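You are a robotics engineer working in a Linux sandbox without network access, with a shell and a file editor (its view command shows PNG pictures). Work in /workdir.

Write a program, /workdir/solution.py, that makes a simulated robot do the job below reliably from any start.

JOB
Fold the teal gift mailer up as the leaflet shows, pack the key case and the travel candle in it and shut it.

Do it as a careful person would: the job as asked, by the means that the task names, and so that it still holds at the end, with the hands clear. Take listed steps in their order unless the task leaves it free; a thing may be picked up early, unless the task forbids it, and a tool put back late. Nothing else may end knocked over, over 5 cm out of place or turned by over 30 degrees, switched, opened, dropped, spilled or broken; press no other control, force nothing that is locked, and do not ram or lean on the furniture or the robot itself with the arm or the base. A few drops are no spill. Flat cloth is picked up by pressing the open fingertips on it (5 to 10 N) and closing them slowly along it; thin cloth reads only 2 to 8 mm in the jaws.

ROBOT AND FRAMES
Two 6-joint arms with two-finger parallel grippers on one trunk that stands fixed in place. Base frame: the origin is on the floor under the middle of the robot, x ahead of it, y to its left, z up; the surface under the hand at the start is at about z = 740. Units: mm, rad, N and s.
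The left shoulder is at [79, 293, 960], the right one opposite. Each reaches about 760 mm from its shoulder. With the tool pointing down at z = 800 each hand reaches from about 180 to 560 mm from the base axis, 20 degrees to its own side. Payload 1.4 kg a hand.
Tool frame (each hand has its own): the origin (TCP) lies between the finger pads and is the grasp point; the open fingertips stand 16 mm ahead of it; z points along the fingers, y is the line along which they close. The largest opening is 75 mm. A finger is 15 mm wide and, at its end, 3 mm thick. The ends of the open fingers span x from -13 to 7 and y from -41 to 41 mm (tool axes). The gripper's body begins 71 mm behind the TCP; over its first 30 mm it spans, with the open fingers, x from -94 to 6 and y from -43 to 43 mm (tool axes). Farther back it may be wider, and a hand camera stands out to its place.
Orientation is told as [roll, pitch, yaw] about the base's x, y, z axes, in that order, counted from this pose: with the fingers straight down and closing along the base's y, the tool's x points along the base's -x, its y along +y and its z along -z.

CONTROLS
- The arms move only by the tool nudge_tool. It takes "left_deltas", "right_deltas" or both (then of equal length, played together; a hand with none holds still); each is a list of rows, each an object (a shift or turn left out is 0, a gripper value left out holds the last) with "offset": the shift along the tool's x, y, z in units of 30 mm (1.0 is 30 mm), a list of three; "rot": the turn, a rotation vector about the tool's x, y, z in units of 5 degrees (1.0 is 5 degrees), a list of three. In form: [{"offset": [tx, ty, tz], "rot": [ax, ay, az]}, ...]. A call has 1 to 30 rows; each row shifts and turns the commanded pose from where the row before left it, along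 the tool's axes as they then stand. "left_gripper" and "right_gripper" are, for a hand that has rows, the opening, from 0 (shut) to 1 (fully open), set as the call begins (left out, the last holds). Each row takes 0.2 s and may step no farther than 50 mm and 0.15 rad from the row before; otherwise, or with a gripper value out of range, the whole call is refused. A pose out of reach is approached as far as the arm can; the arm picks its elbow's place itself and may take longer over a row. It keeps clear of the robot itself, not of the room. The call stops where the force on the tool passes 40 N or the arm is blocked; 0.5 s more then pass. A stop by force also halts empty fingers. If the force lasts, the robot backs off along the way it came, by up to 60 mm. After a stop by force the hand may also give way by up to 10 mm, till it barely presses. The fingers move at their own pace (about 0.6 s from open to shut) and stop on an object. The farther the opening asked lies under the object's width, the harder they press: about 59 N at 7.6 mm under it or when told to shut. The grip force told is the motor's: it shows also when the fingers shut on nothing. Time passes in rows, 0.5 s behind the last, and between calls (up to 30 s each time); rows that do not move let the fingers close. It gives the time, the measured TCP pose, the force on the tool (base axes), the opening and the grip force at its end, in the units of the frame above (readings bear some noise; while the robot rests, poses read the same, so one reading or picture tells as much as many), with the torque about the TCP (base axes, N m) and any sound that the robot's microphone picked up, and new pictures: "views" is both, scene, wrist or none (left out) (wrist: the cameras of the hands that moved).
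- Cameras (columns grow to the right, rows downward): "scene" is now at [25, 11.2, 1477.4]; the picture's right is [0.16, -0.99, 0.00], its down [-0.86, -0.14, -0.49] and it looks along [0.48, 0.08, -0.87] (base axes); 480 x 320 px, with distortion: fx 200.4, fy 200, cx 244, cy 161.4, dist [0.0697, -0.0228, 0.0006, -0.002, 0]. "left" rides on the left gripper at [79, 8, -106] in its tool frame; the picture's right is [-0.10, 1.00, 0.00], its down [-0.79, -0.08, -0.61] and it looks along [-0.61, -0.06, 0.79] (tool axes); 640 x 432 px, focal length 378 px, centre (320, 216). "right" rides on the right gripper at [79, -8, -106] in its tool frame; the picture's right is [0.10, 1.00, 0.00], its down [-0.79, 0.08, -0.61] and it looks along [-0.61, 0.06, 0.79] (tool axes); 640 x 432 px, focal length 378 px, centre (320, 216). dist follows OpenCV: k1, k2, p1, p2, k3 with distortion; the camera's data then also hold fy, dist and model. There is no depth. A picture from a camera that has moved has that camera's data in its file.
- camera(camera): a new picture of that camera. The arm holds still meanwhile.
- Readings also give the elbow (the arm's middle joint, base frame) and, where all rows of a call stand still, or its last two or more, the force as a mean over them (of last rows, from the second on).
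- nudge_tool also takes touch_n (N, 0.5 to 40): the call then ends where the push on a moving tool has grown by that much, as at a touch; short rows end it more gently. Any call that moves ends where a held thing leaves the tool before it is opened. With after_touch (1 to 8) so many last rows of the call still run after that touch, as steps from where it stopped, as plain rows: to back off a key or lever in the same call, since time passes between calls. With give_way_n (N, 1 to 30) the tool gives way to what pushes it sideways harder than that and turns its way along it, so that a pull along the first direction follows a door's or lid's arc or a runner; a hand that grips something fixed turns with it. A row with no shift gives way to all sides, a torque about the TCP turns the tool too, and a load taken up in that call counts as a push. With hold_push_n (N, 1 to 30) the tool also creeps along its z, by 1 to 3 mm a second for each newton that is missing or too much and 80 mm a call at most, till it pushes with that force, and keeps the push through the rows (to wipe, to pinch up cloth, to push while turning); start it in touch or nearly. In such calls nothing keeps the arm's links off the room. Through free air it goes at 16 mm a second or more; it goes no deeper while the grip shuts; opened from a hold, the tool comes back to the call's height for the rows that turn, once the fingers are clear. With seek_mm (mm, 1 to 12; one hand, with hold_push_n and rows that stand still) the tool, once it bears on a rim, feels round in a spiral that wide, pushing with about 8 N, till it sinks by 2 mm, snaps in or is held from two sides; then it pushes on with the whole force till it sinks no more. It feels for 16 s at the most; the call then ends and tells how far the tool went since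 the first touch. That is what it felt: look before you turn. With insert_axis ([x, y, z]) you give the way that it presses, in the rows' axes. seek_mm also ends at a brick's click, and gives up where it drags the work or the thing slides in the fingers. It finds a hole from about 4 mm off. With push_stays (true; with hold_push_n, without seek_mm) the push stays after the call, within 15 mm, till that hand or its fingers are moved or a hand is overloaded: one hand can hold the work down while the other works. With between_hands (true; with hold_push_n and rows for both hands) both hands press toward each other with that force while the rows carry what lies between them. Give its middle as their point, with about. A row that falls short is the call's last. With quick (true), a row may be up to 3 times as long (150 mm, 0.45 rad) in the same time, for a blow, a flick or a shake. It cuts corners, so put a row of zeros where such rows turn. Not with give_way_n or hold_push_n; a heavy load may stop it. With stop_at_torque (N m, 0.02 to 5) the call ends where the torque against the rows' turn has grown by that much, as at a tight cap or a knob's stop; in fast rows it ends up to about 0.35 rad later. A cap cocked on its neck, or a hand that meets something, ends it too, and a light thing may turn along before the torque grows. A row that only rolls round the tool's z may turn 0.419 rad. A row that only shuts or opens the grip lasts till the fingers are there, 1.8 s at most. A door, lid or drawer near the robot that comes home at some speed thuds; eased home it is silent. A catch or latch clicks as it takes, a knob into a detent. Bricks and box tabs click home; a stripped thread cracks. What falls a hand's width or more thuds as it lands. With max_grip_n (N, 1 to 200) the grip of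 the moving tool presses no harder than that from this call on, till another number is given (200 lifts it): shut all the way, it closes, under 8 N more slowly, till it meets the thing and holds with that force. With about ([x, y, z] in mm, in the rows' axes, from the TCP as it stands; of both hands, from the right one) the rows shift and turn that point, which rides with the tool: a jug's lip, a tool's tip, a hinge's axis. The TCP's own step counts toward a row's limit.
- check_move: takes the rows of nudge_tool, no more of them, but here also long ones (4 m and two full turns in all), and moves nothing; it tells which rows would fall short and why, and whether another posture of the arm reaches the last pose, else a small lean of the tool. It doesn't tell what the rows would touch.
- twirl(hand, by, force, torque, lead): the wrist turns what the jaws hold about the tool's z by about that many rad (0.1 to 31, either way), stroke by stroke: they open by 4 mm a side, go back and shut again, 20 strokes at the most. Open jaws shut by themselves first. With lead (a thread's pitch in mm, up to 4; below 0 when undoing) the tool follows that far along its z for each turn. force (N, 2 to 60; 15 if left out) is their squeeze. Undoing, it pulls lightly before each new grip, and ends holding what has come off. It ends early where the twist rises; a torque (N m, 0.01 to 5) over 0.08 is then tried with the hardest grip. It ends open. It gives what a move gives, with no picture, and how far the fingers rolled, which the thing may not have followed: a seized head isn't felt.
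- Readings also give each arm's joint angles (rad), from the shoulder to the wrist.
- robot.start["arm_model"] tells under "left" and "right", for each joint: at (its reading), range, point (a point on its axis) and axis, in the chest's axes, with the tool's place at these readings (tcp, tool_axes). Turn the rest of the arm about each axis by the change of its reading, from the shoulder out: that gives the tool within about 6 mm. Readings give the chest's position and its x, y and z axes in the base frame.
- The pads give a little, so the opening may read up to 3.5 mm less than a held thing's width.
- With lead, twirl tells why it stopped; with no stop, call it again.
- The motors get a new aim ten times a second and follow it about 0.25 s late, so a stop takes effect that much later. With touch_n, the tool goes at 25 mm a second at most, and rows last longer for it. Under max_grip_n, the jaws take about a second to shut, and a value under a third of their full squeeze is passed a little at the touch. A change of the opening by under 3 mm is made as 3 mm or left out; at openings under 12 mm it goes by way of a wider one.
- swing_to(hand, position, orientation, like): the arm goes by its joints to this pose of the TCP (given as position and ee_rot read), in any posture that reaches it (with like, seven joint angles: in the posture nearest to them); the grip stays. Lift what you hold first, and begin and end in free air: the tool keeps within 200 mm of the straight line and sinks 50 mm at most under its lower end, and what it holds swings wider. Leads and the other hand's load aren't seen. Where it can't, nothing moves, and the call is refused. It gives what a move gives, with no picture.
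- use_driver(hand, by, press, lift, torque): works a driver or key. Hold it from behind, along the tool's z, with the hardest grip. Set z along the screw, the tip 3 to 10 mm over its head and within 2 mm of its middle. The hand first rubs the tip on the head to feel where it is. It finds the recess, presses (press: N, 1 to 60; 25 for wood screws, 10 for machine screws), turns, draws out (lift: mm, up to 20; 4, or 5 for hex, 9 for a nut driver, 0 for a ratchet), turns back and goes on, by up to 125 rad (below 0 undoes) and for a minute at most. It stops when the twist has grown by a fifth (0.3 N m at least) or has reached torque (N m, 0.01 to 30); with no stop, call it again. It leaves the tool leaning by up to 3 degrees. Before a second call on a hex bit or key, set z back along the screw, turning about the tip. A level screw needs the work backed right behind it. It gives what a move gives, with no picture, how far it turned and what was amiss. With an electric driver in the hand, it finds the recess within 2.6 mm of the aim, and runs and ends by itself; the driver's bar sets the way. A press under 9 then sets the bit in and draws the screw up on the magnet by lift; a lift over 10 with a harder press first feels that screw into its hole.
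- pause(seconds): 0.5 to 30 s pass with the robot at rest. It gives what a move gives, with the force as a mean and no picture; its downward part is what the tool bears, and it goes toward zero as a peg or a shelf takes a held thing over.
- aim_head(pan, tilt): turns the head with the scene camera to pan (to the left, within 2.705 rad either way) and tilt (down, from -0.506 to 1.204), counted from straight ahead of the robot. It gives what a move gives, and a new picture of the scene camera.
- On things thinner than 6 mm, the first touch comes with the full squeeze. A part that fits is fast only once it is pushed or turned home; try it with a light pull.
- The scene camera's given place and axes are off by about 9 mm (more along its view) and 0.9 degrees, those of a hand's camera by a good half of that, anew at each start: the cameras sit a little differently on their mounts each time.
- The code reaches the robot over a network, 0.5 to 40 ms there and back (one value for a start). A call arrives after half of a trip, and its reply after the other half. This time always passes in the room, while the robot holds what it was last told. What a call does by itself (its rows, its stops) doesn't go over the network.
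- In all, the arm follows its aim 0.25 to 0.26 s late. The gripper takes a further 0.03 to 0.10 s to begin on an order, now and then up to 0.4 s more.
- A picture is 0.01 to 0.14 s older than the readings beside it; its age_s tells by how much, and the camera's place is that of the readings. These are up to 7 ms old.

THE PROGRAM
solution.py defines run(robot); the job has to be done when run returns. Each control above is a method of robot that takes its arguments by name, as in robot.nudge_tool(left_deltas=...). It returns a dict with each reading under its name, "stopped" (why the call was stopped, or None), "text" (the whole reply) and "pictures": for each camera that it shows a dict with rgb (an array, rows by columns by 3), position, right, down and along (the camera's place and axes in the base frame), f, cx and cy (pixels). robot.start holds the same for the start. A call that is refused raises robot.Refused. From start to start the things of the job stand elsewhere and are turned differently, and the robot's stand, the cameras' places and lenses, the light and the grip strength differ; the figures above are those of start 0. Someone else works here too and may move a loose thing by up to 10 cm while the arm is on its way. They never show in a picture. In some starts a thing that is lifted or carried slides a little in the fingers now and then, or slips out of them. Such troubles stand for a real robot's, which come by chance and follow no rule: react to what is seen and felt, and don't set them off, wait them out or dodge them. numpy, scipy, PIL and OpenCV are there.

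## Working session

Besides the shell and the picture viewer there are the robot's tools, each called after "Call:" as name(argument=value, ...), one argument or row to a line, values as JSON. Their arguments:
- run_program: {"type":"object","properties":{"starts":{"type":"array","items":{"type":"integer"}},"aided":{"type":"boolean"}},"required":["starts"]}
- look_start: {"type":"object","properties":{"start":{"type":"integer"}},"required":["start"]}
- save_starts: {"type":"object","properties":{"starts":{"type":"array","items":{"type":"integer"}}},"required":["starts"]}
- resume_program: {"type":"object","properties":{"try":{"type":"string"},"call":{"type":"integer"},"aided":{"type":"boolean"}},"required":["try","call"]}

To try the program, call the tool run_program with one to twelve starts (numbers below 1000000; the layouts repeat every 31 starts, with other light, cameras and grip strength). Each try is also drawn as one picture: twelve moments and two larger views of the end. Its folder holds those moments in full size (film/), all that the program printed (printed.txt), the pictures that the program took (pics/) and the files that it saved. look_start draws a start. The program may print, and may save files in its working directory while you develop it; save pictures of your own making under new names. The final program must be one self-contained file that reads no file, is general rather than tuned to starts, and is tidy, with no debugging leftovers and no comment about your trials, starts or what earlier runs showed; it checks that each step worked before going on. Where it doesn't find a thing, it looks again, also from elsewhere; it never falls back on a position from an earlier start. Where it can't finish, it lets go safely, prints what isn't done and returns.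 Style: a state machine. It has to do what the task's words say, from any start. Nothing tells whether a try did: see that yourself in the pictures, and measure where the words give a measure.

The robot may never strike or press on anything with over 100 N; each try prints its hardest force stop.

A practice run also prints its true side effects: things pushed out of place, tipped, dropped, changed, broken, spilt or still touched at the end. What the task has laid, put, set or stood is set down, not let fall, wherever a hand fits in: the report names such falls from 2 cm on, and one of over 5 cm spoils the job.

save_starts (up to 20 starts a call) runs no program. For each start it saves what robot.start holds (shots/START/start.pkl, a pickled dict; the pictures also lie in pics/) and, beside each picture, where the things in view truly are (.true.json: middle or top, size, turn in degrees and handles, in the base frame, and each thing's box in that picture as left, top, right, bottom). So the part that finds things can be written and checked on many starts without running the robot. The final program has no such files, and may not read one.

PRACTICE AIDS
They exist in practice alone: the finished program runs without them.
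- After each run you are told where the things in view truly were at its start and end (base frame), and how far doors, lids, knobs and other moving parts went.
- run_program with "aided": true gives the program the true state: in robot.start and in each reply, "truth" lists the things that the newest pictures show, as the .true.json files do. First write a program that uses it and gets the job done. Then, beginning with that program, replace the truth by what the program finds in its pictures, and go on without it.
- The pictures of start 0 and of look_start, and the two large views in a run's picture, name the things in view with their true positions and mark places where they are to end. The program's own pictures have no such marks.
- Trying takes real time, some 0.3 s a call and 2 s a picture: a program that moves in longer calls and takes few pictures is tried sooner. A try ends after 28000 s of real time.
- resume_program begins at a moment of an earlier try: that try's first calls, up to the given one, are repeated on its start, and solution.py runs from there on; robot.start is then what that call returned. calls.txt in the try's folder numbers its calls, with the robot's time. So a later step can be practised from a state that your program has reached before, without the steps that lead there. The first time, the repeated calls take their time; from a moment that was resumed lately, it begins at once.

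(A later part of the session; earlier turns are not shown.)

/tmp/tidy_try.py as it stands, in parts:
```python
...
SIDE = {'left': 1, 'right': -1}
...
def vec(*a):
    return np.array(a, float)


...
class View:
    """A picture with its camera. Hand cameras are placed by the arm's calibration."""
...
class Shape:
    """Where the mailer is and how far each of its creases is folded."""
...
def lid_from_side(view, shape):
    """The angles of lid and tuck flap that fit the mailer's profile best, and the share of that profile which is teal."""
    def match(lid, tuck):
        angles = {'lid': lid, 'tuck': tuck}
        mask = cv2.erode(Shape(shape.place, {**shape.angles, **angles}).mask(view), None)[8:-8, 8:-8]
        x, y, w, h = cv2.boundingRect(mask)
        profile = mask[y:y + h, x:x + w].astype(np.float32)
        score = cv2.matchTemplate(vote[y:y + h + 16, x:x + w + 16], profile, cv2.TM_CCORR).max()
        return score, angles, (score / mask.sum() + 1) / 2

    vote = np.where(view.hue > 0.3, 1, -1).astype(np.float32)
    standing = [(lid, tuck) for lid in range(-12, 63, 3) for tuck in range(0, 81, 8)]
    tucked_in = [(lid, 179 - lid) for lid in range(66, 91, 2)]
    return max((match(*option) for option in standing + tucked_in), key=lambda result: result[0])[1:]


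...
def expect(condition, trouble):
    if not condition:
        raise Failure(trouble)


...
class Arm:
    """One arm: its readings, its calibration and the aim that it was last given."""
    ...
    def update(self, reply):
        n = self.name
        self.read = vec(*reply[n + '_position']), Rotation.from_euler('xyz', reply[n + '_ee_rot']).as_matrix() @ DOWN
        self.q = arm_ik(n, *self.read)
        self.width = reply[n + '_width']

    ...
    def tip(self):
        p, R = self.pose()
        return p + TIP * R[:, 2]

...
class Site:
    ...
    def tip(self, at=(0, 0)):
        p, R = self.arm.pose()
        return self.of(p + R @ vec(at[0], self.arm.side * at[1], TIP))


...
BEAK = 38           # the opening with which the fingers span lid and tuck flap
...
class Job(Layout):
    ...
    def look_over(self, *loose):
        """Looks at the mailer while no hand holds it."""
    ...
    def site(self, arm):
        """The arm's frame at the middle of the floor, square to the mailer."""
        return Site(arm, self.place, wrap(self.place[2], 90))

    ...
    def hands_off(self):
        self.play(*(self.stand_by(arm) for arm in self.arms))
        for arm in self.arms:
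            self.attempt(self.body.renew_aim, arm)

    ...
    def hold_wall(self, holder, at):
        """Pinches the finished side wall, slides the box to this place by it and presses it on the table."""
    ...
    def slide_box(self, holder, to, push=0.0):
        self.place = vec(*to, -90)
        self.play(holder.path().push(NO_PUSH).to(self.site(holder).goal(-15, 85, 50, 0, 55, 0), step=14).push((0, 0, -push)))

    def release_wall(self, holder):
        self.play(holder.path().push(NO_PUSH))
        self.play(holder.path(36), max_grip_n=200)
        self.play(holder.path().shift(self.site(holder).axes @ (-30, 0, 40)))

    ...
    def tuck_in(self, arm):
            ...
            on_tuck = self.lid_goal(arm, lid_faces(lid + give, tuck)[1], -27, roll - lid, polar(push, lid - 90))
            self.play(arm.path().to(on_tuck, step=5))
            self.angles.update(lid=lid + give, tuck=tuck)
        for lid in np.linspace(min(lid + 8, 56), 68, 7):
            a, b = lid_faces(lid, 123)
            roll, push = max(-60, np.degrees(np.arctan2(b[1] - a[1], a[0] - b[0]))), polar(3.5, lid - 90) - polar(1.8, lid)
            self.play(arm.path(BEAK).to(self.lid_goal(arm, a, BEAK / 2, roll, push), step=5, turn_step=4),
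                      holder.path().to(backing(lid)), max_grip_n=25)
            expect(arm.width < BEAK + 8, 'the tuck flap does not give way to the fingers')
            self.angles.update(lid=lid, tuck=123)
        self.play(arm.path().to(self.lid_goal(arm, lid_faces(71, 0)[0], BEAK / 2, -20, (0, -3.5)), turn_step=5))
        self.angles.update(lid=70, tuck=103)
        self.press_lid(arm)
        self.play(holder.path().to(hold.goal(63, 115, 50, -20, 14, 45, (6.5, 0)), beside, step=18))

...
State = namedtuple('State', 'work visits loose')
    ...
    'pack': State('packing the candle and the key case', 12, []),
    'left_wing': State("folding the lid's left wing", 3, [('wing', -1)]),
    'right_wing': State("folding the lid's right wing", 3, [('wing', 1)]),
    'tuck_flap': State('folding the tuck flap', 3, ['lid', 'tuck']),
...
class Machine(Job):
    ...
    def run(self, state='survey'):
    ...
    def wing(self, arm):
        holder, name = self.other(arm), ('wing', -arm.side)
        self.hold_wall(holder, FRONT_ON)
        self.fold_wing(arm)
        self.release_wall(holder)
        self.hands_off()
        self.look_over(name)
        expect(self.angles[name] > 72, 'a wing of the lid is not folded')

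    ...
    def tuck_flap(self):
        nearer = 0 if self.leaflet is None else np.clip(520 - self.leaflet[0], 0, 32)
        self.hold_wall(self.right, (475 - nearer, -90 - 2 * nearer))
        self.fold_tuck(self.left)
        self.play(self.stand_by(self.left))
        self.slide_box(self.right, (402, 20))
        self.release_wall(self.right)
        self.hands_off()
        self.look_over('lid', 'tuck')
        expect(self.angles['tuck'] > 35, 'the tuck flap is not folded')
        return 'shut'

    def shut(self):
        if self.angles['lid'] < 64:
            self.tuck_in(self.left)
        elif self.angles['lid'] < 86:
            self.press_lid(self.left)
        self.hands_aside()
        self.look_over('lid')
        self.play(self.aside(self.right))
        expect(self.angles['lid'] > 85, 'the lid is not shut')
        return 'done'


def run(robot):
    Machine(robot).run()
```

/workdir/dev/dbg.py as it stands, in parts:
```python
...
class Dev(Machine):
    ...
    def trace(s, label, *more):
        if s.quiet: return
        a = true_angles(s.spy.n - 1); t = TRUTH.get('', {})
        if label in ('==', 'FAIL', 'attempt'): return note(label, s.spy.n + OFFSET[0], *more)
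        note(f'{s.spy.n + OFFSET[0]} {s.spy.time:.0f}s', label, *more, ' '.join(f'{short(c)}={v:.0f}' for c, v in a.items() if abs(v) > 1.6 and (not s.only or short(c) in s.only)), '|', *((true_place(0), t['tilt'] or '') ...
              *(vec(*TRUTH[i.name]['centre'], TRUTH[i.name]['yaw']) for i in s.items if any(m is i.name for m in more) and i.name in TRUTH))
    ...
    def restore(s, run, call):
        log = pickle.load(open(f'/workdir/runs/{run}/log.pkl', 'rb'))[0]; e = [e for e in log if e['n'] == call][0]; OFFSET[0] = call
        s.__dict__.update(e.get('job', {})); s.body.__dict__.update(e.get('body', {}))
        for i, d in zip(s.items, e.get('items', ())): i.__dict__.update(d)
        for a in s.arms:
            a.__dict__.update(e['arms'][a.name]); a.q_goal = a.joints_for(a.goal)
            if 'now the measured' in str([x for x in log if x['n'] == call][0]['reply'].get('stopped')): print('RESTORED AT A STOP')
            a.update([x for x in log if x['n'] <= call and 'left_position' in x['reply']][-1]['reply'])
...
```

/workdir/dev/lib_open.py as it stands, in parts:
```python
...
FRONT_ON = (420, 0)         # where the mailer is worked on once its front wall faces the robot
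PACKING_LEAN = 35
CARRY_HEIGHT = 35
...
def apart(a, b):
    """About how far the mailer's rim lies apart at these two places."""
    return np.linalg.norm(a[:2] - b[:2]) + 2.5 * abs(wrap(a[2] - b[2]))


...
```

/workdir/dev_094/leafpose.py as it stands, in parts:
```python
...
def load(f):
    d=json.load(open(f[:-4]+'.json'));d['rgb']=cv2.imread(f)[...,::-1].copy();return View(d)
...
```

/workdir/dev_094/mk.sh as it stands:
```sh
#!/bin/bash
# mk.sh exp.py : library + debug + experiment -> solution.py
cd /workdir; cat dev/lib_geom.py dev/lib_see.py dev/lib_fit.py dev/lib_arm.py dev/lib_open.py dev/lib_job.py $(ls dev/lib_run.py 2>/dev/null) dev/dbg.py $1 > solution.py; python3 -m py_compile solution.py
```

```bash
cd /workdir && cp -r dev dev_097 && python3 - <<'E'
import re
def sub(f,a,b):
    s=open(f).read(); assert s.count(a)==1,(f,a,s.count(a)); open(f,'w').write(s.replace(a,b))
sub('dev/lib_run.py',"expect(self.angles[name] > 72, 'a wing of the lid is not folded')","expect(self.angles[name] > 83, 'a wing of the lid is not folded')")
sub('dev/lib_run.py',"""State("folding the lid's left wing", 3,""","""State("folding the lid's left wing", 4,""")
sub('dev/lib_run.py',"""State("folding the lid's right wing", 3,""","""State("folding the lid's right wing", 4,""")
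sub('dev/lib_job.py',"""            expect(arm.width < BEAK + 8, 'the tuck flap does not give way to the fingers')
""","""            expect(arm.width < BEAK + 8, 'the tuck flap does not give way to the fingers')
            expect(np.linalg.norm(self.site(arm).tip((6.5, BEAK / 2))[::2] - a) < 26, 'the lid does not come down')
""")
sub('dev/lib_fit.py',"for tuck in range(0, 81, 8)]","for tuck in range(0, 105, 8)]")
sub('dev/lib_open.py',"""PACKING_LEAN = 35""","""SHUT_AT = (402, 20)         # where it is shut
PACKING_LEAN = 35""")
sub('dev/lib_run.py',"self.slide_box(self.right, (402, 20))","self.slide_box(self.right, SHUT_AT)")
sub('dev/lib_run.py',"""    def shut(self):
        if self.angles['lid'] < 64:
""","""    def shut(self):
        if self.angles['lid'] < 25 and apart(self.place, vec(*SHUT_AT, -90)) > 35:
            self.hold_wall(self.right, SHUT_AT)
            self.release_wall(self.right)
            self.hands_off()
            self.look_over('lid', 'tuck')
        if self.angles['lid'] < 64:
""")
E
python3 dev/tidy.py /tmp/tidy_try.py
cat > dev/y.py <<'E'
def experiment(j):
    j.restore('097_start51',335)
    j.run('right_wing')
E
bash dev/mk.sh dev/y.py; sed -n '330,338p' runs/097_start51/calls.txt | cut -c1-160
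grep -h "side view" runs/09[4-7]_*/trace.txt | awk '{print $5,$6,$7,$8,$9}' | sort | uniq -c | sort -rn | head -50 | column -c 200
```

```text
unknown names set() | lines 1964 | longest 130
330 626.9 s nudge_tool
331 628.1 s nudge_tool
332 629.4 s nudge_tool
333 630.3 s nudge_tool
334 632.7 s nudge_tool
335 632.7 s camera
336 635.3 s nudge_tool
337 637.2 s nudge_tool
338 639.9 s nudge_toolbash: column: command not found
```

Call:
resume_program(
  try="097_start51",
  call=335,
  aided=true,
)

```text
start 51: the program ran to its end; ended at 759 s after 64 calls; force stops 0; side effects: none; picture: runs/098_start51/film.png
truly, at the start (base frame, mm): teal gift mailer middle [420.0, -180.0, 741.0], turned -25.0 degrees; key case middle [422.0, 357.0, 748.0], turned -34.0 degrees; teal gift mailer inside top [421.0, -176.0, 743.0], turned -25.0 degrees; travel candle middle [521.0, -372.0, 749.0], turned -1.0 degrees; teal gift mailer left lid wing middle [398.0, 8.0, 741.0], turned to 0.0 degrees (shut 90.0, open 0.0); teal gift mailer left back ear middle [356.0, -62.0, 741.0], turned to 0.0 degrees (shut 90.0, open 0.0); teal gift mailer left inner wall middle [254.0, -102.0, 741.0], turned to -0.0 degrees (shut 90.0, open 0.0); teal gift mailer left wall top middle [283.0, -116.0, 741.0], turned to -0.0 degrees (shut 90.0, open 0.0); teal gift mailer lid middle [488.0, -34.0, 741.0], turned to -0.0 degrees (shut 90.0, open 0.0); teal gift mailer tuck flap middle [520.0, 34.0, 741.0], turned to -0.0 degrees (shut 90.0, open 0.0); teal gift mailer left outer wall middle [313.0, -130.0, 741.0], turned to -0.0 degrees (shut 90.0, open 0.0); teal gift mailer back wall middle [454.0, -106.0, 741.0], turned to -0.0 degrees (shut 90.0, open 0.0); teal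 gift mailer left front ear middle [289.0, -206.0, 741.0], turned to -0.0 degrees (shut 90.0, open 0.0); teal gift mailer right lid wing middle [577.0, -76.0, 741.0], turned to 0.0 degrees (shut 90.0, open 0.0); teal gift mailer right back ear middle [551.0, -153.0, 741.0], turned to 0.0 degrees (shut 90.0, open 0.0); teal gift mailer front wall middle [386.0, -253.0, 741.0], turned to 0.0 degrees (shut 90.0, open 0.0)
truly, at the end (base frame, mm): teal gift mailer middle [389.0, 19.0, 741.0], turned -90.0 degrees; key case middle [386.0, 49.0, 751.0], turned 0.0 degrees; teal gift mailer inside top [393.0, 19.0, 743.0], turned -90.0 degrees; teal gift mailer left wall top middle [389.0, 104.0, 800.0], turned to 91.8 degrees (shut 90.0, open 0.0)
truly, parts that move: teal gift mailer left lid wing turns from 90 (shut) to 0 (open) degrees: 0 at the start, -1.3 to 172 on the way, 96.6 at the end; teal gift mailer left back ear turns from 90 (shut) to 0 (open) degrees: 0 at the start, -1.1 to 145.5 on the way, 89.5 at the end; teal gift mailer left inner wall turns from 90 (shut) to 0 (open) degrees: -0 at the start, -0 to 107.9 on the way, 87.5 at the end; teal gift mailer left wall top turns from 90 (shut) to 0 (open) degrees: -0 at the start, -0 to 96.9 on the way, 91.8 at the end; teal gift mailer lid turns from 90 (shut) to 0 (open) degrees: -0 at the start, -6.7 to 91.4 on the way, 91.4 at the end; teal gift mailer tuck flap turns from 90 (shut) to 0 (open) degrees: -0 at the start, -0 to 129.4 on the way, 88.2 at the end; teal gift mailer left outer wall turns from 90 (shut) to 0 (open) degrees: -0 at the start, -0 to 90.5 on the way, 89.5 at the end; teal gift mailer back wall turns from 90 (shut) to 0 (open) degrees: -0 at the start, -0 to 137.7 on the way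, 91.3 at the end
The mailer is folded, packed and shut.
```

```bash
cd /workdir && cut -c1-200 runs/098_start51/trace.txt | head -12; cat > /tmp/w12.py <<'E'
import sys,pickle,glob,re
src=''.join(open(f'/workdir/dev/{n}.py').read() for n in ('lib_geom','lib_see','lib_fit','lib_arm','lib_open','lib_job','lib_run'))
exec(src)
from multiprocessing import Pool
def one(d):
    out=[]
    LOG,PICS=pickle.load(open(d+'/log.pkl','rb'))
    for l in open(d+'/trace.txt'):
        if 'side view' in l:
            n=int(l.split()[0]); p=[p for p in PICS if p['n']==n and p['cam']=='right']
            if not p: continue
            p=p[0]; e=LOG[p['log']]
            class A: pass
            arm=Arm.__new__(Arm); arm.name='right'; arm.side=SIDE['right']; arm.__dict__.update(e['arms']['right'])
            arm.update([x for x in LOG if x['n']<=n and 'left_position' in x['reply']][-1]['reply'])
            v=View(p,arm)
            r=lid_from_side(v,Shape(e['job']['place'],e['job']['angles']))
            old=re.search(r"\{.*?\} [\d.]+",l)[0]
            tr=' '.join(re.findall(r'(?:li|tu)=-?\d+',l))
            out.append((d[-11:],n,old,r[0],round(float(r[1]),2),tr))
    return out
ds=sorted(glob.glob('/workdir/runs/09[5-7]_start*'))
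with Pool(4) as P:
    for o in P.map(one,ds):
        for x in o:
            if not x[2].startswith(str(x[3])): print(x)
print('done',len(ds))
E
time python3 /tmp/w12.py
```

```text
== 335 right_wing
338 638s wall held [-19.8  85.5  45.6] 9.00 fr=90 ba=89 oL=90 tL=93 iL=88 beL=89 wL=97 tR=93 iR=86 feR=89 wR=76 | [408.3  -3.  -89.9] 
339 638s fit [419.4  -4.3 -88.7] 0.88 fr=90 ba=89 oL=90 tL=93 iL=88 beL=89 wL=97 tR=93 iR=86 feR=89 wR=76 | [408.3  -3.  -89.9] 
347 655s free fr=90 ba=89 oL=90 tL=93 iL=87 beL=89 wL=97 oR=90 tR=93 iR=86 feR=89 wR=96 | [408.2  -2.8 -90. ] 1
352 661s fit [418.1   1.2 -89.8] 0.95 94 fr=90 oL=90 tL=92 iL=88 beL=89 wL=97 oR=90 tR=93 iR=86 feR=89 beR=89 wR=96 | [407.4   0.8 -89.8] 
== 352 tuck_flap
355 668s wall held [-18.1  82.9  48.4] 9.00 fr=90 ba=89 tL=92 iL=88 oR=90 tR=93 iR=88 feR=89 beR=89 wR=96 | [460.3 -87.  -88.9] 
356 668s fit [470.6 -85.4 -89.9] 0.88 fr=90 ba=89 tL=92 iL=88 oR=90 tR=93 iR=88 feR=89 beR=89 wR=96 | [460.3 -87.  -88.9] 
358 675s tuck held [ 56.   51.1 196.8] 2.20 fr=90 ba=89 li=-2 tu=4 tL=92 wL=97 oR=90 tR=93 iR=87 feR=89 beR=89 wR=96 | [460.6 -87.  -89. ] 
359 677s tuck over [ 41.7  53.  190.8] 2.20 fr=90 ba=88 tu=35 tL=92 wL=97 oR=90 tR=93 iR=87 feR=89 beR=89 wR=96 | [460.6 -87.  -89. ] 
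360 679s tuck over [ 36.6  51.9 172.1] 2.20 fr=90 ba=87 li=-6 tu=74 tL=92 wL=97 oR=90 tR=93 iR=87 feR=89 beR=89 wR=96 | [460.7 -86.7 -89.2] 
361 680s tuck over [ 36.6  50.5 150.1] 2.20 fr=90 ba=87 li=-4 tu=106 tL=92 wL=97 oR=90 tR=93 iR=87 feR=89 beR=89 wR=96 | [463.7 -86.7 -90.6] multiprocessing.pool.RemoteTraceback: 
"""
Traceback (most recent call last):
  File "/tmp/w12.py", line 8, in one
    for l in open(d+'/trace.txt'):
             ~~~~^^^^^^^^^^^^^^^^
FileNotFoundError: [Errno 2] No such file or directory: '/workdir/runs/095_start66/trace.txt'
"""

The above exception was the direct cause of the following exception:

Traceback (most recent call last):
  File "/tmp/w12.py", line 24, in <module>
    for o in P.map(one,ds):
             ~~~~~^^^^^^^^
FileNotFoundError: [Errno 2] No such file or directory: '/workdir/runs/095_start66/trace.txt'

real	0m20.153s
user	0m37.123s
sys	0m1.101s
```

```bash
cd /workdir && sed -i "s#runs/09\[5-7\]_start#runs/09[467]_start#" /tmp/w12.py && time python3 /tmp/w12.py
```

```text
('096_start35', 398, "{'lid': 36, 'tuck': 80} 0.95", {'lid': 36, 'tuck': 88}, 0.96, 'li=35 tu=87')
('097_start51', 423, "{'lid': 15, 'tuck': 72} 0.91", {'lid': 18, 'tuck': 88}, 0.91, 'li=14 tu=91')
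('097_start51', 440, "{'lid': 15, 'tuck': 72} 0.90", {'lid': 15, 'tuck': 96}, 0.9, 'li=14 tu=91')
('097_start51', 458, "{'lid': 15, 'tuck': 72} 0.91", {'lid': 18, 'tuck': 88}, 0.91, 'li=13 tu=91')
done 36
real	0m30.753s
user	0m56.783s
sys	0m1.138s
```

```bash
cd /workdir && cat > dev/x.py <<'E'
def experiment(j):
    j.run()
E
python3 dev/tidy.py && cp solution.py solution_099.py && md5sum solution.py && grep -n "trace\|pickle\|open(" solution.py | head
```

```text
unknown names set() | lines 1964 | longest 130
56fe1a1741034f6e819108ffaa8fe88a  solution.py
```

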